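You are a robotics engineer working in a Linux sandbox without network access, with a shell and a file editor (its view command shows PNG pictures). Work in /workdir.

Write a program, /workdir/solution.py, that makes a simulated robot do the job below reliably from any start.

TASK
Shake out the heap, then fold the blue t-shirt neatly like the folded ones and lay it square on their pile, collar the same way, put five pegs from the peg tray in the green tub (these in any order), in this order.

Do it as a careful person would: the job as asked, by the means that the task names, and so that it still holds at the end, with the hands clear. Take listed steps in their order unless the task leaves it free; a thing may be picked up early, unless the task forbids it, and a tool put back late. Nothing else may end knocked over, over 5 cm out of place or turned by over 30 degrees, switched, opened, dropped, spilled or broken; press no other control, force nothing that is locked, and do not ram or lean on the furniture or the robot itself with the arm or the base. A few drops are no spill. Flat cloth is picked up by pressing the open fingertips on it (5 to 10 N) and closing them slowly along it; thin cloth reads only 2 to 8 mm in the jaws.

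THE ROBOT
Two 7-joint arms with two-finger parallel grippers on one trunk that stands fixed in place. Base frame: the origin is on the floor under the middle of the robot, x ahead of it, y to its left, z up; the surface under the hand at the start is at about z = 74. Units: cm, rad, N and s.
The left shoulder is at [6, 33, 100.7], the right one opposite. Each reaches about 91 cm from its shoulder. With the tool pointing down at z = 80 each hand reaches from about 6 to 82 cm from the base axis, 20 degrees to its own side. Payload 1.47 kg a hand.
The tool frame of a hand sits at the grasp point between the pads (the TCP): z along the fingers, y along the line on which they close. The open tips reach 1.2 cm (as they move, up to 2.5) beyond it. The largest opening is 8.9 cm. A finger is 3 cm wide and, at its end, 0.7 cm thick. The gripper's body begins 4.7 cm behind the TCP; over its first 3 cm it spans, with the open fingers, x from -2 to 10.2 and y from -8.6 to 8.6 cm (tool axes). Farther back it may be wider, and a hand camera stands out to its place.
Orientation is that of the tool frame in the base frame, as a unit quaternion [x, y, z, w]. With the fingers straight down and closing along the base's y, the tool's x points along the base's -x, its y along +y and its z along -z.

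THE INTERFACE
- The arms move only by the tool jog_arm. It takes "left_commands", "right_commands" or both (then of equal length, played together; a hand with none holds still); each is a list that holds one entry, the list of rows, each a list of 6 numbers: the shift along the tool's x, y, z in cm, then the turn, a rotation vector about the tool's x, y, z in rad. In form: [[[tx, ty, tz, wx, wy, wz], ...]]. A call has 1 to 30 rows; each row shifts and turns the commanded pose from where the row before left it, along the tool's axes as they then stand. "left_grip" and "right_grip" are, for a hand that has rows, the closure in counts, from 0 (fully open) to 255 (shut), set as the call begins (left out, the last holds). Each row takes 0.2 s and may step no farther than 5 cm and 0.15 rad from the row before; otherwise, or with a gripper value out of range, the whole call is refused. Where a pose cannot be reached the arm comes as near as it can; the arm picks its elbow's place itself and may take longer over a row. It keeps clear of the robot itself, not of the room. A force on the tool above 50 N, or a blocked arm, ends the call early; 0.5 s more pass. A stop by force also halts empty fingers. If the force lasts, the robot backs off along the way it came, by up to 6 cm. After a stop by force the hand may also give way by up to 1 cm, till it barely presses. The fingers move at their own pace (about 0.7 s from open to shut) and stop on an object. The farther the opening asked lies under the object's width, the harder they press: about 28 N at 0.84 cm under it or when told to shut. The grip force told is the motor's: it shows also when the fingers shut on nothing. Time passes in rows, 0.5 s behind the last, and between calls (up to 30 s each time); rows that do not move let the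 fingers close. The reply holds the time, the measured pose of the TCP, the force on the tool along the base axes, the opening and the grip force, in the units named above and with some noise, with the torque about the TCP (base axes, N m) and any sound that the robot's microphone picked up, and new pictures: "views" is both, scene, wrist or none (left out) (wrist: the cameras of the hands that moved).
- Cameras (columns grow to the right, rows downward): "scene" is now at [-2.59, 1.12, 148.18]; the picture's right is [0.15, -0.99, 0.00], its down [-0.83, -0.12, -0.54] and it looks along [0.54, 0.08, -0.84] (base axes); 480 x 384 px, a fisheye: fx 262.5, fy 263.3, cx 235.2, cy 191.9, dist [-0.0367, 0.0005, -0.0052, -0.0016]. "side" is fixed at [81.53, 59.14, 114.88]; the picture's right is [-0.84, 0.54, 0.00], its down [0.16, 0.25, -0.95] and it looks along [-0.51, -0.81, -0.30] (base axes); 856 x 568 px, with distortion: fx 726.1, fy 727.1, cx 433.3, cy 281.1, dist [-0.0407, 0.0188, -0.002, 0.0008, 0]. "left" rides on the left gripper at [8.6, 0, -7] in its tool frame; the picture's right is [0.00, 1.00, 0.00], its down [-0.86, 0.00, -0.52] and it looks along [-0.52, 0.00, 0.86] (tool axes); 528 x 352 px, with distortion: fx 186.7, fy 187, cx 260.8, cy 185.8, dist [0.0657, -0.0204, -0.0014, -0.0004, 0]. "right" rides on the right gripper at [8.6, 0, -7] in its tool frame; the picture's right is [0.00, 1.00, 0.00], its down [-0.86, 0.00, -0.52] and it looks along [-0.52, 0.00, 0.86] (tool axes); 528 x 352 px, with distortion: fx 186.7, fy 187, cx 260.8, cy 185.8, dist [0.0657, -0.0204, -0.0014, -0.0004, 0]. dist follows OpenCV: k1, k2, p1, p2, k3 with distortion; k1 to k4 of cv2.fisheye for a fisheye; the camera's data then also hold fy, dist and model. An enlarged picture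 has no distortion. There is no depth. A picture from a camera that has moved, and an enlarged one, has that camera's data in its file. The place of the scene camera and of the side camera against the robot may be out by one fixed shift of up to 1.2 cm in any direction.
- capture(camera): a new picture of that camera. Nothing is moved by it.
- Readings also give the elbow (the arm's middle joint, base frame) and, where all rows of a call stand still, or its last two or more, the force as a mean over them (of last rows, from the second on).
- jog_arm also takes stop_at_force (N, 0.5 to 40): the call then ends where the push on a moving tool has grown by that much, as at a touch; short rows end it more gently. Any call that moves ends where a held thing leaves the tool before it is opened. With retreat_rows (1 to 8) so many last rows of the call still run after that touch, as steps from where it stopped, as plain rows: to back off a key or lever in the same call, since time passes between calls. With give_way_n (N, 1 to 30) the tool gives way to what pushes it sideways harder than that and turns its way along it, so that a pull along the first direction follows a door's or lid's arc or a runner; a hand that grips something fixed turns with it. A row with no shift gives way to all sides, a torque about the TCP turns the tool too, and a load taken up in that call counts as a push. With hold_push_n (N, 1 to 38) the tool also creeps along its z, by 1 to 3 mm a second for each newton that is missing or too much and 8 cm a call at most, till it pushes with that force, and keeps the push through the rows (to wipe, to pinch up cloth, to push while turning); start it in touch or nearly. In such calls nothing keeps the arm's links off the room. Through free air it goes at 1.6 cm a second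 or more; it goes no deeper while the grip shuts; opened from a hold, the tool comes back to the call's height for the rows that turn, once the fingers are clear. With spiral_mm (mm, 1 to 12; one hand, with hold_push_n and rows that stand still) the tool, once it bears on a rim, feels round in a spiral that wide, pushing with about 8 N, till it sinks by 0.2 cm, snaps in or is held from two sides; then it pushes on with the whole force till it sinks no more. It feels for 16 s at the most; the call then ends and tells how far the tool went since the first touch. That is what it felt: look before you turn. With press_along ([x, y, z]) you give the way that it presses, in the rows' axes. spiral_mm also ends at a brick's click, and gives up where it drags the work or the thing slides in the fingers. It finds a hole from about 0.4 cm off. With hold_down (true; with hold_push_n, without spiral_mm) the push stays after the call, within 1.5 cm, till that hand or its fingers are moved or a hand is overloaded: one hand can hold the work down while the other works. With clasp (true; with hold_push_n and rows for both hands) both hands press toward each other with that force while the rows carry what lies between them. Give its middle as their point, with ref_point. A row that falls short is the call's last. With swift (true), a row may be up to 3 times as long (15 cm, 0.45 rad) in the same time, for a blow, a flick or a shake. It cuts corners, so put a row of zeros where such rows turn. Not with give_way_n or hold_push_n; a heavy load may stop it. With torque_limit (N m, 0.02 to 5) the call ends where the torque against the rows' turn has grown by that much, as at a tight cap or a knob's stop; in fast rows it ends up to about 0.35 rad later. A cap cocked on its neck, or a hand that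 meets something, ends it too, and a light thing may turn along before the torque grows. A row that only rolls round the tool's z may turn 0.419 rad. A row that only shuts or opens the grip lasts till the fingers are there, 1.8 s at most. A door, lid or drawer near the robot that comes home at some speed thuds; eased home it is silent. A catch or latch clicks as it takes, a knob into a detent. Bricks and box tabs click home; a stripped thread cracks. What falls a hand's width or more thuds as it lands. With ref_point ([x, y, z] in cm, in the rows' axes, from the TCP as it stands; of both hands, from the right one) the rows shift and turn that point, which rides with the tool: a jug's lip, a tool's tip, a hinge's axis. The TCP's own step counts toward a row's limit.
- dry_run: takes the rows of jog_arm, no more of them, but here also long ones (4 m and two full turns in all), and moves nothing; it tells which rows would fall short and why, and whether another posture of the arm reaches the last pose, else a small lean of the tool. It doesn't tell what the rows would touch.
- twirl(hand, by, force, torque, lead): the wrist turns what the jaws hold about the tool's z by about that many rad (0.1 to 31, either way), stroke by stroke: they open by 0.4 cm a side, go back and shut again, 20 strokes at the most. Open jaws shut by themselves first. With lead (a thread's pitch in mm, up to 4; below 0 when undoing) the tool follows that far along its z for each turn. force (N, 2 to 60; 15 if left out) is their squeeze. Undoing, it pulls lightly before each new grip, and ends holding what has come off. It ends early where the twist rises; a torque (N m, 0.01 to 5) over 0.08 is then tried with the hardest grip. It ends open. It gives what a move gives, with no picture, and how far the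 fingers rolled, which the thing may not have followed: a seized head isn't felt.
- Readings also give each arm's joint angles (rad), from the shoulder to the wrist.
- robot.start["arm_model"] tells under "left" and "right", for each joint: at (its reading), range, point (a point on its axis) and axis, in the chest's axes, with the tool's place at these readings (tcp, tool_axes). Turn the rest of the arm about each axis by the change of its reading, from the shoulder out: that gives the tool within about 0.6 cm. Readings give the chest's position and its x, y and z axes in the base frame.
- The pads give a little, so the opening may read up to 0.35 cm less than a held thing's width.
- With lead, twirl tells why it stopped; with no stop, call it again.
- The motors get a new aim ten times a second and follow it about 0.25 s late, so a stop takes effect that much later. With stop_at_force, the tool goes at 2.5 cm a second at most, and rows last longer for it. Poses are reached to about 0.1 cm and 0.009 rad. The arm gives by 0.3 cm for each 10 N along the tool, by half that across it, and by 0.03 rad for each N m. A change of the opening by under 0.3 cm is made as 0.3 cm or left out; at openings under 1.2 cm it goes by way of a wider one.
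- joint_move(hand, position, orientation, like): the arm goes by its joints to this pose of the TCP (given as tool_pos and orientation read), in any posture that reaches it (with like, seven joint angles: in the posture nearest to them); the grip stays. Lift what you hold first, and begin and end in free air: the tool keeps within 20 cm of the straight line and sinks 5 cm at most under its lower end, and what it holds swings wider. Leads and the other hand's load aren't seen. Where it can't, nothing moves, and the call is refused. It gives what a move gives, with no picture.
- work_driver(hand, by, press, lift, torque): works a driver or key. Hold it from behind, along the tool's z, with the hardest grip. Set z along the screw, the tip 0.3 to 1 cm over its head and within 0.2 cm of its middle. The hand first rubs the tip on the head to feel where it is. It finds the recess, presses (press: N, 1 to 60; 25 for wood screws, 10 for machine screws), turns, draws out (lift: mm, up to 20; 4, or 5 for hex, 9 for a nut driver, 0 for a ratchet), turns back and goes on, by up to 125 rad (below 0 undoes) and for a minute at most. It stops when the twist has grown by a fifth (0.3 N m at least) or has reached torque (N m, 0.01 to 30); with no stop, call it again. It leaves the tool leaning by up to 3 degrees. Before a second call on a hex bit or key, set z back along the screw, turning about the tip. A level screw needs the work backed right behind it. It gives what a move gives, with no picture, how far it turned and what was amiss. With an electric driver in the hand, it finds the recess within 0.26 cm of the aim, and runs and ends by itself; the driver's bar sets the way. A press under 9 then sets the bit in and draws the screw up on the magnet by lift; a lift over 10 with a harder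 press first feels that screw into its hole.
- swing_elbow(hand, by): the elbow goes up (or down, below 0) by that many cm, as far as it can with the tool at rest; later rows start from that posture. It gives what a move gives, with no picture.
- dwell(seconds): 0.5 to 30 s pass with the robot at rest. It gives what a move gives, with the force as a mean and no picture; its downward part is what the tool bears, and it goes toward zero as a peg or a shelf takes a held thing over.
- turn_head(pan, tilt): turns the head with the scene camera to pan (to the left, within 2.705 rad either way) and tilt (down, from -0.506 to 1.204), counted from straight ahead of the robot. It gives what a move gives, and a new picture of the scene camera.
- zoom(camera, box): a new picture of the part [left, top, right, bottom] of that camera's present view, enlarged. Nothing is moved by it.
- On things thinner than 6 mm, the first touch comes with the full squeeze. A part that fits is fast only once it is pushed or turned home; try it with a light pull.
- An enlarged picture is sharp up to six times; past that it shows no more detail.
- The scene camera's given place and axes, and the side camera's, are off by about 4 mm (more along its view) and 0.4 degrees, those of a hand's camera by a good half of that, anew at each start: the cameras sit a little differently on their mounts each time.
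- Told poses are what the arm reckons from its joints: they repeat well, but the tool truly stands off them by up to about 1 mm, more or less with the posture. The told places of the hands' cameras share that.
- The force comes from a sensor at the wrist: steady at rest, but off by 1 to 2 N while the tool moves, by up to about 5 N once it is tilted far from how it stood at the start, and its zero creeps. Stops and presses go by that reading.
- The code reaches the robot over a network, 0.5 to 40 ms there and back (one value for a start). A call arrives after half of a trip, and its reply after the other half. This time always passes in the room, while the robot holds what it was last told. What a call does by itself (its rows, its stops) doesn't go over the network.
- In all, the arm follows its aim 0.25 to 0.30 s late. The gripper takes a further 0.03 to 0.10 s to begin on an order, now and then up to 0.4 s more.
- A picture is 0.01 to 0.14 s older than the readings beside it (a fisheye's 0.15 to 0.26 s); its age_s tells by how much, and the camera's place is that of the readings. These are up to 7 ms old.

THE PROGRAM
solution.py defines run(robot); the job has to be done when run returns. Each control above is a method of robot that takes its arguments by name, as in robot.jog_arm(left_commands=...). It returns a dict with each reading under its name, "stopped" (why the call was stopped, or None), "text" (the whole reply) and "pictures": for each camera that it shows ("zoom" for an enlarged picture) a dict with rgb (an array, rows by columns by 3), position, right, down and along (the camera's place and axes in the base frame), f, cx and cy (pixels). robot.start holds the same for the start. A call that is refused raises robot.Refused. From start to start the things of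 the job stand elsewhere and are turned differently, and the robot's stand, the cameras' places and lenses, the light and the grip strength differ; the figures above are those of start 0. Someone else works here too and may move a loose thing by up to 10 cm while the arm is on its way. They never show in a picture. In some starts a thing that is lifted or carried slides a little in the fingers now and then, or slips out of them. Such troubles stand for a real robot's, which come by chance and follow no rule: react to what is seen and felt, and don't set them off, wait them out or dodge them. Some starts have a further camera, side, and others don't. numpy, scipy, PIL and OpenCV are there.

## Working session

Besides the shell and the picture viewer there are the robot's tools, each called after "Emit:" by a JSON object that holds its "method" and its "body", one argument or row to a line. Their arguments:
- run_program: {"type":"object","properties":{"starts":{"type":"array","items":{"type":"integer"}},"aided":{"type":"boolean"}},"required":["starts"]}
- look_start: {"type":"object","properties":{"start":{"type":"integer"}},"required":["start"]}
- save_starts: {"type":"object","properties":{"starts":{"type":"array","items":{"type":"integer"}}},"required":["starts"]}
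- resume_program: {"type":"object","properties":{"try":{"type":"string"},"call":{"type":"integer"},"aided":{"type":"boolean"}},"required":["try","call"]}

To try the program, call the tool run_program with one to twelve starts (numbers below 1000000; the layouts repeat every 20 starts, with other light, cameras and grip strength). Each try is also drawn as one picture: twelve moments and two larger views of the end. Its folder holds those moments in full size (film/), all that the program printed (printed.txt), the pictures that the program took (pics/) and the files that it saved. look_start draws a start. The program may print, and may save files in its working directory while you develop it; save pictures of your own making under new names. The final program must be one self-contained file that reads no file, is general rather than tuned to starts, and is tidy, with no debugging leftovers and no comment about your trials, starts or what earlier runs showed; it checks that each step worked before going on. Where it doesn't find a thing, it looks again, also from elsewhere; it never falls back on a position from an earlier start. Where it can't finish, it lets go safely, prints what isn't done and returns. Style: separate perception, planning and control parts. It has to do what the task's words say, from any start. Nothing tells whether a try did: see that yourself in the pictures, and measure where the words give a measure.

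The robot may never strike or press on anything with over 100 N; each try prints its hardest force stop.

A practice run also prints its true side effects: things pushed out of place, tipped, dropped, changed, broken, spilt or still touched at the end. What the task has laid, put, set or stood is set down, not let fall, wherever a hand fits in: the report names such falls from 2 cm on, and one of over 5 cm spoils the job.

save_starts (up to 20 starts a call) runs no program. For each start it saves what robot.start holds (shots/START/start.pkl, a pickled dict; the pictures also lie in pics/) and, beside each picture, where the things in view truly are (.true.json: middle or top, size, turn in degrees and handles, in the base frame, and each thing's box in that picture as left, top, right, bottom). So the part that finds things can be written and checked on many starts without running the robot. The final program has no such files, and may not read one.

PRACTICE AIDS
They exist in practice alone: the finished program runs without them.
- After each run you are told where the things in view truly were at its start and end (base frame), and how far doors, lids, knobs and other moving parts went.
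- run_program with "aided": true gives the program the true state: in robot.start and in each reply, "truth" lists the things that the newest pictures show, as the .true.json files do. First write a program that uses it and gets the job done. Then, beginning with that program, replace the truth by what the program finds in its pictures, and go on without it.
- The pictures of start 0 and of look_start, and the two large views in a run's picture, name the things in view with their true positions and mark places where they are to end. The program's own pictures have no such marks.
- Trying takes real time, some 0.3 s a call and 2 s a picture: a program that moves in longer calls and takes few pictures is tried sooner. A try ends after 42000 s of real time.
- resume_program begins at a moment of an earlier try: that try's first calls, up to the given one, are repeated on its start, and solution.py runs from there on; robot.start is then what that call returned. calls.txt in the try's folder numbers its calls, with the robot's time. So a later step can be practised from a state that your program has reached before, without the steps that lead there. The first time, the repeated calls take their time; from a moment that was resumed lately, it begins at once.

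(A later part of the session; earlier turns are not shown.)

```bash
cd /workdir; cat dev/src/d_plan.py dev/src/e_ctl.py
```

```text
# ---------------------------------------------------------------- planning

TIP = 2.5          # how far the nearly shut fingertips reach beyond the TCP
STRETCH = 61.5     # the longest distance from shoulder to wrist that is used
REACH = 84.0       # how far from its shoulder a hand can pinch on the table
SHELF = (57, 124)  # the hand's axis stays in front of this x or under this z
DROP = 65.5        # how far the neck hangs below a pinch at the hem
HANG = TABLE + DROP + 4
DOWN = np.diag([1.0, -1.0, -1.0])
SHOULDER = {hand: vec(6, 33 * side, 100.7) for hand, side in SIDE.items()}


def aim(xy, z, yaw=0.0, lean=0.0, tilt=0.0):
    """A goal for a hand: its fingertips' place, the bearing of its camera, its least lean and its sideways tilt."""
    return vec(xy[0], xy[1], z, yaw, lean, tilt)


PARK = {"left": aim((42, 48), 102), "right": aim((42, -32), 102)}


def lean_needed(hand, tip):
    """The least lean away from the shoulder with which the fingertips reach a point, clear of the shelves."""
    offset = tip - SHOULDER[hand]
    lean = np.linspace(-0.4, 2.2, 261)
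    out = norm(offset[:2]) - (24.7 + TIP) * np.sin(lean) - 7.6 * np.cos(lean)
    up = offset[2] + (24.7 + TIP) * np.cos(lean) - 7.6 * np.sin(lean)
    back = np.linspace(0, 30, 31)[:, None]
    x = tip[0] - back * np.sin(lean) * unit(offset[:2])[0]
    z = tip[2] + back * np.cos(lean)
    spare, headroom = STRETCH - np.hypot(out, up), np.maximum(SHELF[0] - x, SHELF[1] - z).min(0)
    return lean[np.argmax(100 * np.minimum(spare, 0) + np.minimum(headroom, 0))]


def tool_pose(hand, goal):
    """The TCP's position and axes for an aim."""
    tip, (yaw, lean, tilt) = goal[:3], goal[3:]
    outward = unit((tip - SHOULDER[hand])[:2])
    upright = turn([0, 0, yaw]) @ turn([tilt, 0, 0]) @ DOWN
    lean = max(lean, lean_needed(hand, tip) - min(np.arcsin(upright[:2, 2] @ outward), 0))
    axes = turn(lean * vec(outward[1], -outward[0], 0)) @ upright
    return tip - TIP * axes[:, 2], axes


def solve_arm(hand, model, chest, goal):
    """Joint angles for an aim, near the posture with the elbow up and the wrist unwound."""
    position, axes = tool_pose(hand, goal)
    towards = bearing(goal[:2] - SHOULDER[hand][:2])
    angles = vec(0, -0.2, 0, 1.8, 0, 1.5, SIDE[hand] * (goal[3] - towards))
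    for _ in range(60):
        spin, shift, joints = np.eye(3), np.array(chest, float), []
        for point, axis, change in zip(np.array(model["point"]), np.array(model["axis"]), angles - model["at"]):
            joints.append((spin @ point + shift, spin @ axis))
            own = turn(unit(axis) * change)
            shift, spin = shift + spin @ (point - own @ point), spin @ own
        tcp = spin @ model["tcp"] + shift
        error = np.r_[(position - tcp) / 30, rotvec(axes @ (spin @ np.transpose(model["tool_axes"])).T)]
        jacobian = np.array([np.r_[np.cross(axis, tcp - point) / 30, axis] for point, axis in joints]).T
        step = jacobian.T @ np.linalg.solve(jacobian @ jacobian.T + 0.003 * np.eye(6), error)
        angles = np.clip(angles + step * min(1, 0.3 / (np.abs(step).max() + 1e-9)), *np.transpose(model["range"]))
    return angles


def closure(opening):
    return int(np.interp(opening, [0, 4.0, 4.75, 5.4, 8.87], [245, 140, 120, 100, 0])) if opening else 255


def abreast(frame, u, half, z, angle=0.0):
    """Aims for both hands, to either side of a frame's axis and turned inward by an angle."""
    return {hand: aim(frame.at(u, side * half), z, frame.yaw - side * angle) for hand, side in SIDE.items()}


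def along_edge(frame, places, v, z, lag=0.0):
    """Aims for both hands at their places along a frame's u. The right wrist may lag behind in a turn to the right."""
    return {hand: aim(frame.at(u, v), z, frame.yaw + lag * (hand == "right")) for hand, u in places.items()}


class Pinch:
    """Open fingertips set astride an edge of the cloth: level, with the outer one a little lower."""

    def __init__(self, hand, point, outward, yaw=None, opening=4.7, lean=0.0, z=TABLE + 0.2):
        self.hand, self.point, self.outward, self.opening = hand, point, outward, opening
        self.radius = norm(point - SHOULDER[hand][:2])
        towards = bearing(point - SHOULDER[hand][:2])
        wanted = towards if yaw is None else yaw
        twist = wanted + wrap(bearing(outward) - QUARTER - wanted, np.pi) - towards
        self.lean = max(lean, lean_needed(hand, vec(*point, z)))
        free = max(np.arcsin(0.08 / max(self.lean, 0.08)), 0.15)
        half_turns = np.round(twist / np.pi) if self.lean < 0.3 else 0
        twist = np.clip(half_turns * np.pi + np.clip(wrap(twist, np.pi), -free, free), -2.85, 2.85)
        self.aim = aim(point, z, towards + twist, lean)
        for _ in range(3):
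            closing = tool_pose(hand, self.aim)[1][:, 1]
            self.aim[5] += np.arcsin(closing[2]) + 0.07 * np.clip(2 * closing[:2] @ outward, -1, 1)

    @property
    def approach(self):
        """The aim from which the hand comes down; a hand that leans under the other arm comes from its own side."""
        return self.aim + vec(*22 * self.aim[4] * unit(SHOULDER[self.hand][:2] - self.point), 15 - 4 * self.aim[4], 0, 0, 0)

    def possible(self, room):
        fingers = Box(self.point, self.aim[3], (3, self.opening + 1.4))
        return self.radius <= REACH and room.clearance(resample(fingers.corners(), 1)).min() > 0.8


def pinch_near(hand, cloth, room, spot, outward, inset, within=5.0, **options):
    """A pinch at a spot of the cloth's edge or else at the nearest one where the fingers have room, or None."""
    gaps = distances(cloth.points, spot)
    order = np.argsort(gaps)[:np.sum(gaps < within)]
    for point, normal in [(spot, outward)] + list(zip(cloth.points[order], cloth.outward[order])):
        pinch = Pinch(hand, point - inset * normal, normal, **options)
        if pinch.possible(room):
            return pinch
    return None


def pinch_tip(cloth, room, merits, lean=0.0):
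    """A pinch at a pointed part of the cloth. The merits tell by hand how welcome each point of the outline is."""
    hands = list(merits)
    merit = np.array([merits[hand] + 6 * cloth.bend + 17 * cloth.broad_bend for hand in hands])
    for which, i in zip(*np.unravel_index(np.argsort(-merit, axis=None)[:np.isfinite(merit).sum()], merit.shape)):
        outward = cloth.pointing(cloth.points[i])
        pinch = Pinch(hands[which], cloth.points[i] - 1.8 * outward, outward, opening=5.4, lean=lean)
        if pinch.possible(room):
            return pinch
    raise Trouble("no part of the shirt can be reached")


def pinch_farthest(hands, cloth, room, place):
    """A pinch at the tip that lies farthest from a place, by the nearest of these hands."""
    return pinch_tip(cloth, room, {hand: 2 * distances(cloth.points, place) - 0.02 * distances(cloth.points, SHOULDER[hand][:2])
                                   for hand in hands})


def pinch_lowest(cloth, room, held):
    """A pinch at the tip that hung lowest, by the hand on its side."""
    x, y = (cloth.points - held).T
    return pinch_tip(cloth, room, {hand: np.where((side * y >= 0) & (x < -9), -x, -np.inf) for hand, side in SIDE.items()})


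def pinch_beside(cloth, room, held, keeper, taker):
    """A pinch at the tip that hung on the side of the hand that keeps a corner of the hem."""
    x, y = (cloth.points - held).T
    merit = np.where(x < -9, 0.5 * SIDE[keeper] * y - x - 7 * cloth.broad_bend, -np.inf)
    return pinch_tip(cloth, room, {taker: merit}, lean=0.45 * (taker != keeper))


def pinch_hem(corners, cloth, room):
    """Pinches at both corners of a hem that points to the robot or to its right, or None."""
    across = unit(corners["left"] - corners["right"])
    outward = leftward(across)
    pinches = [pinch_near(hand, cloth, room, corners[hand], unit(outward + side * across), 1.3, 3.5,
                          yaw=bearing(-outward) - side * 1.5 * QUARTER) for hand, side in SIDE.items()]
    return pinches if all(pinches) else None


def pinch_shoulder(hand, side, frame, cloth, room, **options):
    """A pinch as far out on the top edge of a sleeve as the fingers have room."""
    u, v = frame.local(cloth.points).T
    fit = (u > 8) & (u < 22) & (side * v > 15) & (cloth.outward @ frame.u < 0.1)
    for i in np.argsort(np.where(fit, 0.25 * u - side * v, np.inf))[:fit.sum()]:
        pinch = Pinch(hand, cloth.points[i] - 0.7 * cloth.outward[i], cloth.outward[i], **options)
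        if pinch.possible(room):
            return pinch
    raise Trouble("a sleeve can't be reached")


def pinch_side(hand, side, frame, cloth, room, places, **options):
    """A pinch on a side edge, at the first of these u at which the fingers have room."""
    for u in places:
        v = side * (cloth.reach(frame, 1, side, u) - 0.9)
        if side * v > 8:
            pinch = Pinch(hand, frame.at(u, v), side * frame.v, **options)
            if pinch.possible(room):
                return pinch
    raise Trouble("an edge of the shirt can't be reached")


def plan_middle(room):
    """A frame at the table's edge, midway between the linen tray and the things to the right."""
    return Frame((room.edge, np.clip(np.mean(room.free_strip()), -5, 20)), 0)


def plan_lane(room):
    """Where to lay the shirt out: its collar near, and with room for the fingers to its right."""
    u, v = np.transpose([(9, 26), (13, 29), (18, 29), (23, 28), (28, 27), (36, 27)])

    def cost(lane):
        right = min(box.gap(lane.at(u, -v)).min() for box in (room.peg_tray, room.tub))
        body, sleeve = (room.tray.gap(lane.at(u, reach)).min() for reach in (24.5, v))
        return np.maximum([4 - right, 1.5 - body, 2 - sleeve], 0) ** 2 @ [1, 1, 0.05] + 0.1 * abs(lane.origin[1] - 6)

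    return min((Frame((max(room.edge + 4.5, 29), y), 0) for y in np.arange(-8, 24, 0.5)), key=cost)


def plan_slide(room, frame):
    """By how much the shirt has to go to the right, to be in reach and clear of the linen tray."""
    right, left = room.free_strip()
    return frame.at(15, 0)[1] - max(min(6, left - 36), right + 17)


def has_room(room, body):
    """Whether a shirt that lies there leaves the fingers room to fold it."""
    places = body.at(*np.transpose([(0, 0), (12, -27), (18, -28), (24, -27), (33, -24), (10, 23.5), (35, 23.5)]))
    return bool(np.all(room.clearance(places) > [0.7, 0.8, 0.8, 0.8, 3.2, 0, 0]))


def plan_tray_strokes(room, limit):
    """How the linen tray goes to the left of a y, where both hands reach it, and turns a quarter to the left.

    Each stroke is a grip on a long rim (its u and its side) and the frames that the tray passes. The tray trails
    behind the grip, which can't bear much twist, and its corners keep off the wall.
    """
    home, turned = room.tray, QUARTER + room.tray.yaw - room.pile.yaw
    x, y = home.origin
    slanted, across = Frame((65.5, y - 8.7), 1.0), Frame((54.5, limit + 21.5), turned)
    return [((-14, -1), [home, Frame((min(x - 1.5, 45), y - 5.3), 0), slanted]),
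            ((0, 1), [slanted, Frame((57.5, 0.6 * slanted.origin[1] + 0.4 * across.origin[1]), 1.3), across]),
            ((0, -1), [across, Frame((max(room.edge + 18, 44.5), across.origin[1]), turned)])]


def between(frames, count=5):
    """Frames at small steps along a way, without the first."""
    ends = [vec(*frame.origin, frame.yaw) for frame in frames]
    return [Frame(step[:2], step[2]) for one, other in zip(ends, ends[1:]) for step in np.linspace(one, other, count + 1)[1:]]


def on_rim(frame, width, grip, z):
    """The left hand's aim at a long rim of the linen tray, tilted away from the pile."""
    u, side = grip
    return {"left": aim(frame.at(u, side * (width / 2 - 0.05 + 0.18 * (z - TABLE - 0.55))), z, frame.yaw, 0, -0.18 * side)}


class Flap:
    """A part of the shirt that both hands turn over a line, while the rest of the shirt keeps its outline.

    The line and that outline are given in the shirt's frame. The line has its u toward the flap.
    """

    def __init__(self, shirt, line, span, short, rest=None):
        self.shirt, self.rest, self.line, self.span = shirt, rest, line, span
        self.places, self.attitudes, self.further = {}, {}, dict.fromkeys(SIDE, -short)

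    @property
    def crease(self):
        return Frame(self.shirt.at(*self.line.origin), self.shirt.yaw + self.line.yaw)

    def hold(self, hand, point, yaw, lean=0.0):
        """Notes where and how a hand has the flap while that lies out flat."""
        self.places[hand], self.attitudes[hand] = self.crease.local(point), (yaw, lean)

    def slacken(self, by):
        """Brings the hands nearer to each other along the crease."""
        middle = np.mean(list(self.places.values()), 0)[1]
        for place in self.places.values():
            place[1] -= np.sign(place[1] - middle) * by / 2

    def aims(self, swing, height):
        """The hands at a swing from 1 (the flap out flat) to -1 (over), and at a share of the flap's width up.

        Each turns with its piece of cloth. A leaning hand, which passes under the other arm, keeps low and turns early.
        """
        aims = {}
        for hand, (radius, v) in self.places.items():
            yaw, lean = self.attitudes[hand]
            point = self.crease.at(radius * swing + min(swing, 0) * self.further[hand], v)
            turned, rise = (max(2 * swing - 1, -1), min(radius, 16)) if lean else (swing, radius)
            twist = wrap(yaw - self.crease.yaw - QUARTER, np.pi)
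            if abs(twist) > 1.1:
                twist = SIDE[hand] * (twist * SIDE[hand] % np.pi)
            yaw += (twist if turned > 0 else np.clip(twist, -0.95, 0.95)) * turned - twist
            lean *= np.clip((norm(point - SHOULDER[hand][:2]) - 36) / 22, 0, 1)
            aims[hand] = aim(point, TABLE + 0.9 + height * rise + 1.3 * (swing < 0), yaw, lean)
        return aims

    def overshoot(self, cloth):
        """How far the cloth still reaches beyond the crease on each hand's side, or None if that can't be seen."""
        along = np.arange(*self.span, 2.0)
        beyond = np.array([cloth.reach(self.crease, 0, 1, v) for v in along])
        seen = beyond > -8
        log('   beyond', beyond)  #DEV
        if seen.sum() < 3:
            return None
        ends = {hand: np.clip(place[1], *self.span) for hand, place in self.places.items()}
        return {hand: np.average(beyond[seen], weights=np.exp(-(2.4 * (along[seen] - end) / np.ptp(along)) ** 2))
                for hand, end in ends.items()}


# ----------------------------------------------------------------- control

class Arms:
    """Moves the hands by aims for their fingertips, and takes pictures."""

    def __init__(self, robot):
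        self.robot, self.state = robot, robot.start
        self.aims = {hand: aim(self.tip(hand), self.tip(hand)[2]) for hand in SIDE}
        self.holding = set()
        self.view, self.mount_error = None, np.zeros(6)
        self.calls = 0; self.reply = robot.start  #DEV

    def call(self, name, **arguments):
        reply = getattr(self.robot, name)(**arguments)
        self.calls += 1; self.reply = reply  #DEV
        if reply.get('stopped') and 'stop_at_force' not in arguments: log('   STOPPED', name, reply['stopped'])  #DEV
        if "left_tool_pos" in reply:
            self.state = reply
        return reply

    def note(self, tag):  #DEV
        r = self.state  #DEV
        log(f"[{self.calls} {r['clock']}s {time.time() - _T0:.0f}] {tag} L", self.tip('left'), r['left_opening'], vec(*r['left_force']), 'R', self.tip('right'), r['right_opening'], vec(*r['right_force']), 'j1j3', vec(*r['left_joint angles'])[[0, 2]], vec(*r['right_joint angles'])[[0, 2]])  #DEV
        t = self.truth()  #DEV
        if t: log('      hem', t['own_corners'][:2], 'slv', t['own_corners'][2:], 'neck', t['neck'], 'open', t['lies_open'], 'top', t['top_z'])  #DEV
    def truth(self, name='blue t-shirt'):  #DEV
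        return next((t for t in self.reply.get('truth', []) if t['name'] == name), None)  #DEV
    def pose(self, hand):
        return vec(*self.state[hand + "_tool_pos"]), Rotation.from_quat(self.state[hand + "_orientation"]).as_matrix()

    def tip(self, hand):
        position, axes = self.pose(hand)
        return position + TIP * axes[:, 2]

    def span(self):
        return norm(self.tip("left") - self.tip("right"))

    def opening(self, hand):
        return self.state[hand + "_opening"]

    def tension(self):
        """How hard the hands pull on each other, both together."""
        across = unit(self.tip("left") - self.tip("right"))
        return float((vec(*self.state["right_force"]) - vec(*self.state["left_force"])) @ across)

    def links(self):
        """Both arms as thick rods: their ends and their radius."""
        rods = []
        for hand in SIDE:
            position, axes = self.pose(hand)
            elbow, flange = vec(*self.state[hand + "_elbow"]), position - 24.7 * axes[:, 2]
            wrist = flange - 7.6 * unit(np.cross(axes[:, 2], np.cross(flange - elbow, axes[:, 2])))
            rods += [(SHOULDER[hand], elbow, 8), (elbow, wrist, 8), (flange, position - 8 * axes[:, 2], 6),
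                     (position - 8 * axes[:, 2], position + TIP * axes[:, 2], 3.5),
                     (position - 7 * axes[:, 2], position + axes @ vec(9, 0, -7), 3.5)]
        return rods

    def shifted(self, hand, xy=(0, 0), z=0.0):
        return self.aims[hand] + vec(*xy, z, 0, 0, 0)

    def lift(self, hands):
        """Raises these hands above all that stands on the table."""
        low = {hand: self.shifted(hand, z=TABLE + 14 - self.aims[hand][2]) for hand in hands
               if self.tip(hand)[2] < TABLE + 12}
        if low:
            self.move(low)

    def take_posture(self, goals):
        """Brings empty hands to their aims by the joints, which also sets the elbows up again."""
        self.lift(goals)
        waiting = sorted(goals, key=lambda hand: SIDE[hand] * (self.aims[hand][1] - goals[hand][1]))
        for hand in waiting * 2:
            if hand in waiting and self._joint_move(hand, goals[hand]):
                waiting.remove(hand)
        if waiting:
            self.move({hand: goals[hand] for hand in waiting})

    def _joint_move(self, hand, goal):
        position, axes = tool_pose(hand, goal)
        like = solve_arm(hand, self.robot.start["arm_model"][hand], self.state["chest position"], goal)
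        try:
            reply = self.call("joint_move", hand=hand, position=position.tolist(), like=like.tolist(),
                              orientation=Rotation.from_matrix(axes).as_quat().tolist())
        except self.robot.Refused as e:  #DEV
            log('   REFUSED', hand, goal, e); return False  #DEV
        except self.robot.Refused:
            return False
        if norm(self.tip(hand) - goal[:3]) > 2:
            self.aims[hand][:3] = self.tip(hand)
            raise Trouble("an arm was stopped on its way: " + str(reply["stopped"]))
        if np.abs(like - reply[hand + '_joint angles']).max() > 1: log('   POSTURE', hand, goal, like, reply[hand + '_joint angles'])  #DEV
        self.aims[hand] = goal.copy()
        return True

    def park(self, hands=SIDE):
        """Puts empty hands aside, out of the head's view of the table."""
        self.take_posture({hand: PARK[hand] for hand in hands if norm(self.tip(hand) - PARK[hand][:3]) > 1})

    def _path(self, waypoints, hands, step, twist):
        """Row by row: the leg of the way, and for each moving hand its position, its axes and its aim."""
        now = {hand: np.r_[self.tip(hand), self.aims[hand][3:]] for hand in hands}
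        slack = {hand: rotvec(self.pose(hand)[1] @ tool_pose(hand, now[hand])[1].T) for hand in hands}
        rows = [{hand: self.pose(hand) + (now[hand],) for hand in hands}]
        for leg, waypoint in enumerate(waypoints):
            goal = {hand: waypoint.get(hand, now[hand]) for hand in hands}
            count = max(1, int(np.ceil(max(norm((goal[hand] - now[hand])[:3]) for hand in hands) / step)),
                        int(max(abs(goal[hand][3] - now[hand][3]) for hand in hands) / 0.8))
            for share in np.arange(1, count + 1) / count:
                start, end = rows[-1], {}
                for hand in hands:
                    target = now[hand] + (goal[hand] - now[hand]) * share
                    axes = turn(slack[hand] * (1 - share)) @ tool_pose(hand, target)[1]
                    end[hand] = target[:3] - TIP * axes[:, 2], rotvec(start[hand][1].T @ axes), target
                parts = max(max(norm(end[hand][1]), norm(end[hand][0] - start[hand][0]) / 35) for hand in hands)
                for part in np.linspace(0, 1, 1 + max(1, int(np.ceil(parts / twist))))[1:]:
                    rows.append({hand: (start[hand][0] + (end[hand][0] - start[hand][0]) * part,
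                                        start[hand][1] @ turn(end[hand][1] * part), end[hand][2]) for hand in hands})
                    rows[-1]["leg"] = leg
            now, slack = goal, {hand: np.zeros(3) for hand in hands}
        return rows[1:]

    def move(self, *waypoints, step=4.5, jaws=None, **options):
        """Goes through the waypoints, each a dict of aims by hand. False where a touch that was asked for ends it."""
        hands = [hand for hand in SIDE if any(hand in waypoint for waypoint in waypoints)]
        for hand, opening in (jaws or {}).items():
            options[hand + "_grip"] = closure(opening)
        for _ in range(4):
            row = self._play(self._path(waypoints, hands, step, 0.4 if options.get("swift") else 0.135), hands, options)
            if row is None:
                return True
            if self.state["stopped"]:
                if "stop_at_force" in options:
                    return False
                if "blocked" not in self.state["stopped"]:
                    raise Trouble("a hand was stopped on its way: " + self.state["stopped"])
            waypoints = waypoints[row["leg"]:]
            self._ease(hands)
        raise Trouble("a place was out of reach")

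    def _ease(self, hands):
        """Draws arms that can't go on back a little, and raises elbows that have sunk."""
        self.call("jog_arm", **{hand + "_commands": [[[0, 0, -0.7, 0, 0, 0]] * 2] for hand in hands})
        for hand in hands:
            if abs(self.state[hand + "_joint angles"][2]) > 0.6:
                with suppress(self.robot.Refused):
                    self.call("swing_elbow", hand=hand, by=15)

    def _play(self, rows, hands, options):
        """Sends the rows. If they end early, gives the one at which that happened."""
        for first in range(0, len(rows), 30):
            batch, arguments = rows[first:first + 30], dict(options)
            for hand in hands:
                poses = [self.pose(hand)] + [row[hand][:2] for row in batch]
                steps = [np.r_[axes.T @ (there - here), rotvec(axes.T @ next_axes)]
                         for (here, axes), (there, next_axes) in zip(poses, poses[1:])]
                if first and len(steps) < 30 and not options.get("swift"):
                    steps = [steps[0] / 2] * 2 + steps[1:]
                most = vec(14.9, 0.44) if options.get("swift") else vec(4.99, 0.149)
                steps = [step / max(1, norm(step[:3]) / most[0], norm(step[3:]) / most[1]) for step in steps]
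                arguments[hand + "_commands"] = [[step.tolist() for step in steps]]
            stopped = self.call("jog_arm", **arguments)["stopped"]
            off = [max(norm(self.pose(hand)[0] - row[hand][0]) for hand in hands) for row in batch]
            ended = bool(stopped) or off[-1] > 1.5
            row = batch[np.argmin(off)] if ended else batch[-1]
            self.aims.update({hand: row[hand][2] for hand in hands})
            if ended:
                if not stopped: log('   SHORT', [(hand, batch[-1][hand][2], self.tip(hand), self.state[hand + '_joint angles']) for hand in hands], [l for l in self.state['text'].split('\n') if 'row' in l])  #DEV
                return row
        return None

    def nudge(self, shifts, rest=2, **options):
        """Shifts hands without turning them, by the rows given in base axes, and lets them come to rest."""
        for hand, rows in shifts.items():
            options[hand + "_commands"] = [[[*(self.pose(hand)[1].T @ row), 0, 0, 0] for row in rows] + [[0] * 6] * rest]
        stopped = self.call("jog_arm", **options)["stopped"]
        for hand in shifts:
            self.aims[hand] = np.r_[self.tip(hand), self.aims[hand][3:]]
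        if stopped:
            raise Trouble("a hand was stopped on its way: " + stopped)

    def still(self, hands, rows=1, jaws=None, **options):
        """Rows without motion, to work the jaws or to press."""
        for hand in hands:
            options[hand + "_commands"] = [[[0] * 6] * rows]
            if jaws is not None:
                options[hand + "_grip"] = closure(jaws)
        self.call("jog_arm", **options)

    def pinch(self, pinches, push=7):
        """Presses the fingertips on the cloth and shuts them along it; a hand that gets nothing tries further in."""
        log('   pinch', [(p.hand, p.aim[:2], np.degrees(p.aim[3]), p.lean, p.aim[5]) for p in pinches])  #DEV
        self.take_posture({pinch.hand: pinch.approach for pinch in pinches})
        for inset in (0, 0.8, 2.4):
            near = {pinch.hand: pinch.aim + vec(*-inset * pinch.outward, 1.2 + 1.6 * np.sin(pinch.lean), 0, 0, 0)
                    for pinch in pinches}
            self.move({hand: goal + vec(0, 0, 4, 0, 0, 0) for hand, goal in near.items()}, near,
                      jaws={pinch.hand: pinch.opening for pinch in pinches})
            down = unit(-sum(self.pose(hand)[1][2] for hand in near)).tolist()
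            self.still(near, 6, hold_push_n=push, press_along=down)
            self.still(near, 6, jaws=0, hold_push_n=push, press_along=down)
            self.note('shut')  #DEV
            self.holding |= {hand for hand in near if self.opening(hand) > 0.1}
            pinches = [pinch for pinch in pinches if pinch.hand not in self.holding]
            if not pinches:
                return
            log('   MISS', [p.hand for p in pinches])  #DEV
            self.still([pinch.hand for pinch in pinches], jaws=2)
        raise Trouble("the fingers did not get hold of the cloth")

    def release(self, hands, away=None, opening=2.4):
        """Opens the jaws and slides them off the cloth."""
        hands = list(hands)
        self.still(hands, jaws=opening)
        self.holding -= set(hands)
        if away is not None:
            self.move({hand: self.shifted(hand, away[hand], 0.5) for hand in hands}, step=1.5)

    def tighten(self, enough, stride, widest=80):
        """Moves the hands apart until the cloth between them pulls that much harder."""
        across = unit(self.tip("left") - self.tip("right"))
        self.still(SIDE, 3)
        slack, pull = self.tension(), 0.0
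        while pull < enough and self.span() < widest:
            step = np.interp(pull, [0.2 * enough, 0.7 * enough], [stride, 1.2])
            self.nudge({hand: [side * across * step / 2] for hand, side in SIDE.items()})
            pull = self.tension() - slack
            log('   span', self.span(), 'pull', pull, 'slack', slack)  #DEV

    def shake(self, stroke, times):
        """Swings the holding hands to and fro, fast."""
        rows = [stroke, -stroke] * times
        self.nudge({hand: rows for hand in self.holding}, 3, swift=True)

    def look(self):
        self.view = Picture(self.call("turn_head", pan=0.15, tilt=0.8)["pictures"]["scene"])

    def capture(self, hand):
        return Picture(self.call("capture", camera=hand)["pictures"][hand])

    def zoom(self, points):
        """An enlarged picture from the head that holds these points of the table."""
        pixels, size = self.view.project(at_height(np.array(points, float), TABLE)), self.view.rgb.shape[1::-1]
        box = np.r_[np.clip(pixels.min(0), 0, size), np.clip(pixels.max(0), 0, size)]
        reply = self.call("zoom", camera="scene", box=[int(side) for side in box])
        return Picture(reply["pictures"]["zoom"], self.mount_error)
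```

```bash
cd /workdir; sed -n 1,330p dev/src/f_job.py
```

```text
# --------------------------------------------------------------------- job

PEGS = 5
FRONT_CONTRAST = 0.02
CREASE_ALLOWANCE = vec(1.0, -0.4)  # the creases are set this much farther apart than the pile is long and wide
OVERHANG = 2.2                     # how far the shirt may reach beyond the pile
LAST_ATTEMPT = 1200                # the latest time at which the shirt is begun anew, in s


class Job:
    """The steps of the task."""

    def __init__(self, robot):
        self.arms = Arms(robot)
        self.room, self.stacked = None, False
        self.strokes = []  # those by which the linen tray has left its place

    @property
    def middle(self):
        return plan_middle(self.room)

    # looking

    def search(self, hand, find, name):
        """Looks for a thing with the head, then with a hand's camera from several places."""
        side = SIDE[hand]
        thing = find(self.arms.zoom(Box((48, side * 42), 0, (52, 70)).corners()))
        for spot in ((48, side * 36), (66, side * 33), (48, 5), (68, side * 5)):
            if not thing:
                self.arms.take_posture({hand: aim(spot, 106)})
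                thing = find(self.arms.capture(hand))
        if not thing:
            raise Trouble(name + " can't be found")
        return thing

    def home_in(self, hand, find, name, guess, z, ahead=0.0, tolerance=2.5):
        """Brings a hand over a thing and finds it with that hand's camera, until it is where it was expected."""
        for _ in range(6):
            goal = {hand: aim(guess.at(ahead, 0), z, guess.yaw)}
            if hand in self.arms.holding or norm(self.arms.tip(hand)[:2] - guess.origin) < 12:
                self.arms.lift(goal)
                self.arms.move(goal)
            else:
                self.arms.take_posture(goal)
            picture = self.arms.capture(hand)
            thing = find(picture, window(guess.origin, norm(guess.size) / 2 + 11))
            if thing and norm(thing.origin - guess.origin) < tolerance and abs(wrap(thing.yaw - guess.yaw, np.pi)) < 0.3:
                return thing, picture
            guess = thing or self.search(hand, lambda picture: find(picture, WHOLE_TABLE), name)
        raise Trouble(name + " can't be made out")

    def see_pile(self, guess, top, right=-np.inf):
        """The pile and its tray, as far as they lie to the left of a y."""
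        self.arms.still(["left"], jaws=8)
        find = lambda picture, box: find_pile(picture, top - 0.3, (*box[:2], max(box[2], right), box[3]))
        pile, picture = self.home_in("left", find, "the pile", guess, top + 27, ahead=6)
        return pile, find_linen_tray(picture, pile)

    def see(self, z=TABLE + 0.6, wide=False):
        """The loose shirt as it lies now."""
        half = 62 if wide else 39
        picture = self.arms.zoom([self.middle.at(-6, half), self.middle.at(-6, -half), self.middle.at(72, 0)])
        return Cloth(picture, self.room, self.arms.links(), z)

    def survey(self):
        """Finds the things on the table with the hands' cameras and sets the head's camera right by them."""
        arms = self.arms
        arms.park()
        arms.look()
        pile = self.search("left", lambda picture: find_pile(picture, TABLE + 3), "the pile")
        arms.take_posture({"left": aim(pile.origin, TABLE + 22)})
        arms.move({"left": aim(pile.origin, TABLE + 13)}, jaws={"left": 0})
        arms.move({"left": aim(pile.origin, TABLE + 1)}, stop_at_force=3)
        top = arms.tip("left")[2]
        arms.move({"left": aim(pile.origin, TABLE + 16)})
        pile, tray = self.see_pile(pile, top)
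        seen = find_pile(arms.zoom(Box(pile.origin, 0, (52, 48)).corners()), top - 0.3, window(pile.origin, 28))
        shift = outline_shift(arms.view, seen.outline, pile.outline) if seen else np.zeros(2)
        anchors = [(vec(*pile.at(8, 4) + shift, top), vec(*pile.at(8, 4), top))] if seen else []

        row = Box.around(np.vstack([peg.corners() for peg in self.search("right", find_pegs, "the pegs")]))
        arms.take_posture({"right": aim(row.origin + [1, 3], TABLE + 22)})
        picture = arms.capture("right")
        pegs = find_pegs(picture, window(row.origin, 24), 0.1) or self.search("right", find_pegs, "the pegs")
        peg_tray = find_peg_tray(picture, pegs)
        tub = self.search("right", find_tub, "the tub")
        tub = self.home_in("right", find_tub, "the tub", tub, TABLE + 20, tolerance=4)[0]
        arms.park(["right"])
        seen = find_pegs(arms.zoom(Box(peg_tray.origin, 0, (30, 34)).corners()), window(peg_tray.origin, 18), 0.1)
        if len(seen) == len(pegs):
            anchors.append([vec(*np.mean([peg.origin for peg in some], 0), PEG_LEVEL) for some in (seen, pegs)])
        if anchors:
            arms.mount_error = find_mount_error(arms.view, *np.array(anchors).transpose(1, 0, 2))
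        arms.park()
        edge = find_table_edge(arms.zoom(Box((25, 8), 0, (30, 44)).corners()), 8)
        self.room = Room(edge, pile, top, tray, peg_tray, tub)
        log('survey edge', edge, 'top', top, 'pile', pile, 'tray', tray, 'pegs', peg_tray, 'tub', tub, 'middle', self.middle, 'lane', plan_lane(self.room))  #DEV
        log('   anchors', [a - b for a, b in anchors], arms.mount_error[:3], np.degrees(arms.mount_error[3:]))  #DEV

    # shaking out

    def trail(self, hand):
        """Shakes the shirt from one hand and draws it out on the table, so that what hung lowest lies nearest."""
        arms, side = self.arms, SIDE[hand]
        start = Frame((self.room.edge, min(self.middle.origin[1], 5) if hand == "left" else self.middle.origin[1]), 0)
        at = lambda frame, u, v, z: {hand: aim(frame.at(u, side * v), TABLE + z)}
        arms.move({hand: arms.shifted(hand, z=10)}, at(self.middle, 22, 4, 50), at(self.middle, 19, 4, 78))
        arms.shake(vec(0, 0, 11), 3)
        arms.note('hang')  #DEV
        arms.move(at(start, 9, 1, 77), at(self.middle, 28, 7, 50), at(self.middle, 48, 11, 33),
                  at(self.middle, 55, 13, 20), step=4)

    def pinch_anywhere(self):
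        """A pinch at a tip of the shirt or, if it has been put there, on top of the pile."""
        room = self.room
        try:
            cloth = self.see(wide=True)
            return pinch_farthest(SIDE, cloth, room, cloth.middle + [3, 0])
        except Trouble:
            if not self.strokes:
                raise
        return Pinch("left", room.pile.at(-8, 0), room.pile.v, opening=6.5, z=room.top + 2)

    def take_ends(self):
        """Picks the heap up and gets the right hand on a corner of the hem, and the left on the end farthest from it."""
        arms = self.arms
        first = self.pinch_anywhere()
        arms.pinch([first])
        self.trail(first.hand)
        arms.move({first.hand: arms.shifted(first.hand, z=-15)})
        held = arms.tip(first.hand)[:2]
        arms.release([first.hand])
        arms.park()
        arms.note('trailed')  #DEV
        arms.pinch([pinch_farthest(["right"], self.see(), self.room, held)])
        self.trail("right")
        arms.note('trailed')  #DEV
        arms.pinch([pinch_farthest(["left"], self.see(), self.room, arms.tip("right")[:2])])

    def shake_open(self, offset=(0, 0)):
        """Holds the shirt up taut, shakes it and lays it down away from the robot, without letting go."""
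        arms, frame = self.arms, Frame(self.middle.origin + offset, 0)
        half = np.clip(arms.span() / 2 - 2, 12, 21)
        arms.move({hand: arms.shifted(hand, z=6) for hand in SIDE}, abreast(frame, 22, half, TABLE + 40),
                  abreast(frame, 19, half, HANG))
        arms.tighten(2.4, 4)
        half = arms.span() / 2 - 0.9
        arms.move(abreast(frame, 19, half, HANG))
        arms.shake(vec(9, 0, 6), 2)
        arms.note('two-hand hang')  #DEV
        arms.move(abreast(frame, 8, half, HANG), abreast(frame, 8, half, HANG - 10), abreast(frame, 34, half, TABLE + 33),
                  abreast(frame, 51, min(half, 24), TABLE + 13), abreast(frame, 54, min(half, 21), TABLE + 5), step=4)
        arms.note('laid')  #DEV

    def take_second_corner(self, cloth, held, keeper):
        """With one hand on a corner of the hem, the other reaches under that arm for the second one."""
        arms, taker = self.arms, OTHER[keeper]
        spot = pinch_beside(cloth, self.room, held, keeper, taker).point
        arms.move({keeper: aim(held + [-12, 35 * SIDE[keeper]], TABLE + 28)}, step=3.5)
        arms.release([taker])
        arms.park([taker])
        arms.note('raised')  #DEV
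        cloth = self.see()
        arms.pinch([pinch_tip(cloth, self.room, {taker: -0.5 * distances(cloth.points, spot) - 9 * cloth.broad_bend}, 0.45)])

    def take_hem(self):
        """Shakes the shirt open and regrasps it, round by round, until the hands have the corners of its hem.

        The keeper is the hand that has one of them already. Held by both sleeves, the shirt shows the whole hem.
        """
        arms, keeper, offset = self.arms, "right", np.zeros(2)
        for _ in range(5):
            if time.time() - _T0 > 5800: raise Trouble('DEV front end took too long')  #DEV
            self.shake_open(offset)
            cloth, held = self.see(), (arms.tip("left") + arms.tip("right"))[:2] / 2
            corners = find_hem(cloth, held)
            pinches = corners and pinch_hem(corners, cloth, self.room)
            log('   next', 'HEM' if pinches else 'hem out of reach' if corners else 'lowest' if not keeper else 'sleeve' if hung_by_sleeve(cloth, held, OTHER[keeper]) else 'second corner')  #DEV
            if pinches:
                arms.release(SIDE)
                return arms.pinch(pinches)
            if corners and not offset.any():
                offset = np.clip(self.middle.at(19, 0) - np.mean(list(corners.values()), 0), [-4, -8], [4, 8])
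                continue
            if keeper and not hung_by_sleeve(cloth, held, OTHER[keeper]):
                return self.take_second_corner(cloth, held, keeper)
            pinch = pinch_beside(cloth, self.room, held, keeper, keeper) if keeper else pinch_lowest(cloth, self.room, held)
            keeper, offset = None if keeper else pinch.hand, np.zeros(2)
            arms.release([pinch.hand])
            arms.pinch([pinch])
        raise Trouble("the shirt's hem did not come out")

    def hang_by_hem(self, lane):
        """Lifts the shirt by its hem, pulls that straight and shakes it. Gives half the distance between the hands."""
        arms, foot = self.arms, Frame((self.room.edge, lane.origin[1]), 0)
        now = wrap(bearing(arms.tip("left") - arms.tip("right")) - QUARTER)
        half, centre = np.clip(arms.span() / 2 - 1, 17, 20.5), (arms.tip("left") + arms.tip("right"))[:2] / 2
        arms.move({hand: arms.shifted(hand, z=7) for hand in SIDE},
                  abreast(Frame((centre + foot.at(22, 0)) / 2, now / 2), 0, half, TABLE + 26, QUARTER),
                  abreast(foot, 22, half, TABLE + 45, QUARTER), abreast(foot, 20, half, HANG, QUARTER))
        arms.tighten(3.6, 1.6, widest=50)
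        half = arms.span() / 2 - 0.25
        arms.move(abreast(foot, 20, half, HANG, QUARTER))
        arms.shake(vec(9, 0, 7), 2)
        arms.note('hem hang')  #DEV
        return half

    def lay_out(self, lane, half):
        """Lays the upper part of the shirt, held by its hem, along the lane."""
        end = min(53, 85 - lane.origin[0])
        self.arms.move(abreast(lane, 1, half, HANG, QUARTER), abreast(lane, 2, half, HANG - 6, QUARTER),
                       abreast(lane, end, half, TABLE + 14, 1.05), step=3.5)
        self.arms.note('hem lay')  #DEV

    def front_is_up(self, body):
        contrast = scoop_contrast(self.arms.zoom(Box(body.at(6, 0), 0, (26, 30)).corners()), body)
        t = self.arms.truth(); front = t and t['own_corners'][0][1] < t['own_corners'][1][1]; log('   FACING', f'{contrast:.4f}', 'truth front', front)  #DEV
        if t: return front  #DEV
        return contrast > FRONT_CONTRAST

    def change_hands(self, lane, half):
        """Turns the hanging shirt round: lays its hem down sideways and takes each corner with the other hand."""
        arms, foot = self.arms, Frame((self.room.edge, lane.origin[1]), 0)
        end = Frame((self.room.edge + 5.5 + half, max(self.room.free_strip()[0] + 8, -7)), -QUARTER)
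        arms.move(abreast(foot, 43, half, TABLE + 31, QUARTER), abreast(foot, 24, half, HANG - 6, QUARTER))
        arms.move(abreast(Frame(end.at(-20, -3), -0.3), 0, half, TABLE + 52, QUARTER),
                  abreast(Frame(end.at(-26, -1), -0.9), 0, half, TABLE + 37, QUARTER),
                  abreast(end, -28, half, TABLE + 25, QUARTER), abreast(end, -8, half, TABLE + 8, 1.0),
                  abreast(end, -3, half, TABLE + 3, 0.8), abreast(end, 0, half, TABLE + 2.4, 0.8), step=3.5)
        arms.note('sideways')  #DEV
        arms.release(SIDE, dict.fromkeys(SIDE, 2 * end.u))
        arms.park()
        cloth = self.see()
        corners = {hand: cloth.tip(end.u - side * end.v, end.at(1.5, -side * (half + 0.5)), 6) for hand, side in SIDE.items()}
        pinches = all(corner is not None for corner in corners.values()) and pinch_hem(corners, cloth, self.room)
        if not pinches:
            raise Trouble("the hem's corners can't be reached")
        arms.pinch(pinches)

    def spread(self):
        """Shakes the heap out and lays the shirt on its front, still held by its hem. Gives its frame."""
        wanted = lane = plan_lane(self.room)
        self.take_ends()
        self.take_hem()
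        failures, corrected = 0, False
        for _ in range(8):
            if time.time() - _T0 > 7200: raise Trouble('DEV front end took too long')  #DEV
            half = self.hang_by_hem(lane)
            if failures == 2 or not 19 < half < 24.5:
                log('   not the hem, half', half)  #DEV
                self.take_hem()
                failures = 0
                continue
            self.lay_out(lane, half)
            body = find_body(self.see(), lane)
            if body is None:
                failures += 1
                lane = Frame(wanted.at(2 * (failures % 2), 0), 0)
            elif self.front_is_up(body):
                self.change_hands(lane, half)
            elif has_room(self.room, body) or corrected and body.origin[0] > self.room.edge - 0.5:
                return body
            else:
                miss = (wanted.origin - body.origin) * [1, 0.8]
                lane, corrected = Frame(lane.origin + np.clip(miss, [0, -5], [4, 5]), 0), True
                log('   no room, lane', lane)  #DEV
        raise Trouble("the shirt did not come to lie flat")

    # folding

    def follow(self, flap, within=2.0):
        """Looks where the shirt has slid to while the hands have a flap. Gives its outline, unless the arms hide it."""
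        with suppress(Trouble):
            cloth = self.see(TABLE + 1)
            if flap.rest is not None:
                flap.shirt = track(cloth, flap.shirt, flap.rest, within)
            return cloth

    def turn_over(self, flap, corrections=5):
        """Carries a raised flap over, draws it on until the crease is in its place, and lets it go."""
        arms = self.arms
        arms.move(flap.aims(0, 0.85), flap.aims(-0.55, 0.5), flap.aims(-1, 0.12), step=2.4)
        for _ in range(corrections):
            cloth = self.follow(flap)
            beyond = cloth and flap.overshoot(cloth)
            log('   overshoot', beyond, 'further', flap.further, 'tension', arms.tension())  #DEV
            if not beyond or max(beyond.values()) < 0.45 and min(beyond.values()) > -1:
                break
            again = bool(min(beyond.values()) < -1)
            for hand, error in beyond.items():
                flap.further[hand] += np.clip(1.7 * error, -8, 8) - 2 * again if again else np.clip(1.7 * error, -0.5, 8)
            if max(flap.further.values()) > 7:
                raise Trouble("a crease does not come to its place")
            flap.slacken(np.clip(0.2 * (arms.tension() - 3), 0, 1))
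            arms.move(*[flap.aims(-0.3, 0.6), flap.aims(0.15, 0.85), flap.aims(-0.55, 0.5)] * again,
                      flap.aims(-1, 0.12), step=2)
        arms.move(flap.aims(-1, 0), step=1.5)
        arms.release(SIDE, dict.fromkeys(SIDE, -2.2 * flap.crease.u), 2.2)
        arms.park()

    def fold_across(self, body, length):
        """Folds the hem, which the hands hold, back to the shoulders."""
        arms, flap = self.arms, Flap(body, Frame((length, 0), 0), (-19, 19), 8)
        for hand, side in SIDE.items():
            flap.hold(hand, body.at(DROP, body.local(arms.tip(hand)[:2])[1]), body.yaw - side * 1.05)
        flap.slacken(1.1)
        arms.move(flap.aims(0.4, 0.65), step=2.5)
        self.turn_over(flap)
        arms.note('crossed')  #DEV
        return flap.shirt

    def see_folded(self, guess, across):
        """The shirt that is folded to its length: its outline, its frame and that length."""
        cloth = self.see(TABLE + 1)
        frame = find_folded(cloth, guess, across)
        length = np.nanmedian([cloth.reach(frame, 0, 1, v) for v in np.linspace(*across, 7)])
        log('   folded', frame, 'length', length, [cloth.reach(frame, 0, 1, v) for v in (20, 12, 0, -12, -20)], 'left', [cloth.reach(frame, 1, 1, u) for u in range(4, 36, 5)], 'right', [cloth.reach(frame, 1, -1, u) for u in range(4, 36, 5)])  #DEV
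        if not abs(length - self.room.pile.size[0] - 1.3) < 3:
            raise Trouble("the shirt is not folded to its length")
        return cloth, frame, length

    def draw_sleeve_out(self, flap, hand):
        """Draws a pinched sleeve outward until the shirt begins to follow."""
        arms, before = self.arms, flap.crease
        outward = unit(before.u + 0.25 * flap.shirt.u)
        arms.move({hand: arms.shifted(hand, z=3.5), OTHER[hand]: arms.shifted(OTHER[hand], z=0.6)})
        level = flap.shirt.local(arms.tip(hand)[:2])[0]
        start = flap.shirt.at(level, 0)
        for _ in range(4):
            goal = arms.shifted(hand, 2 * outward)
```

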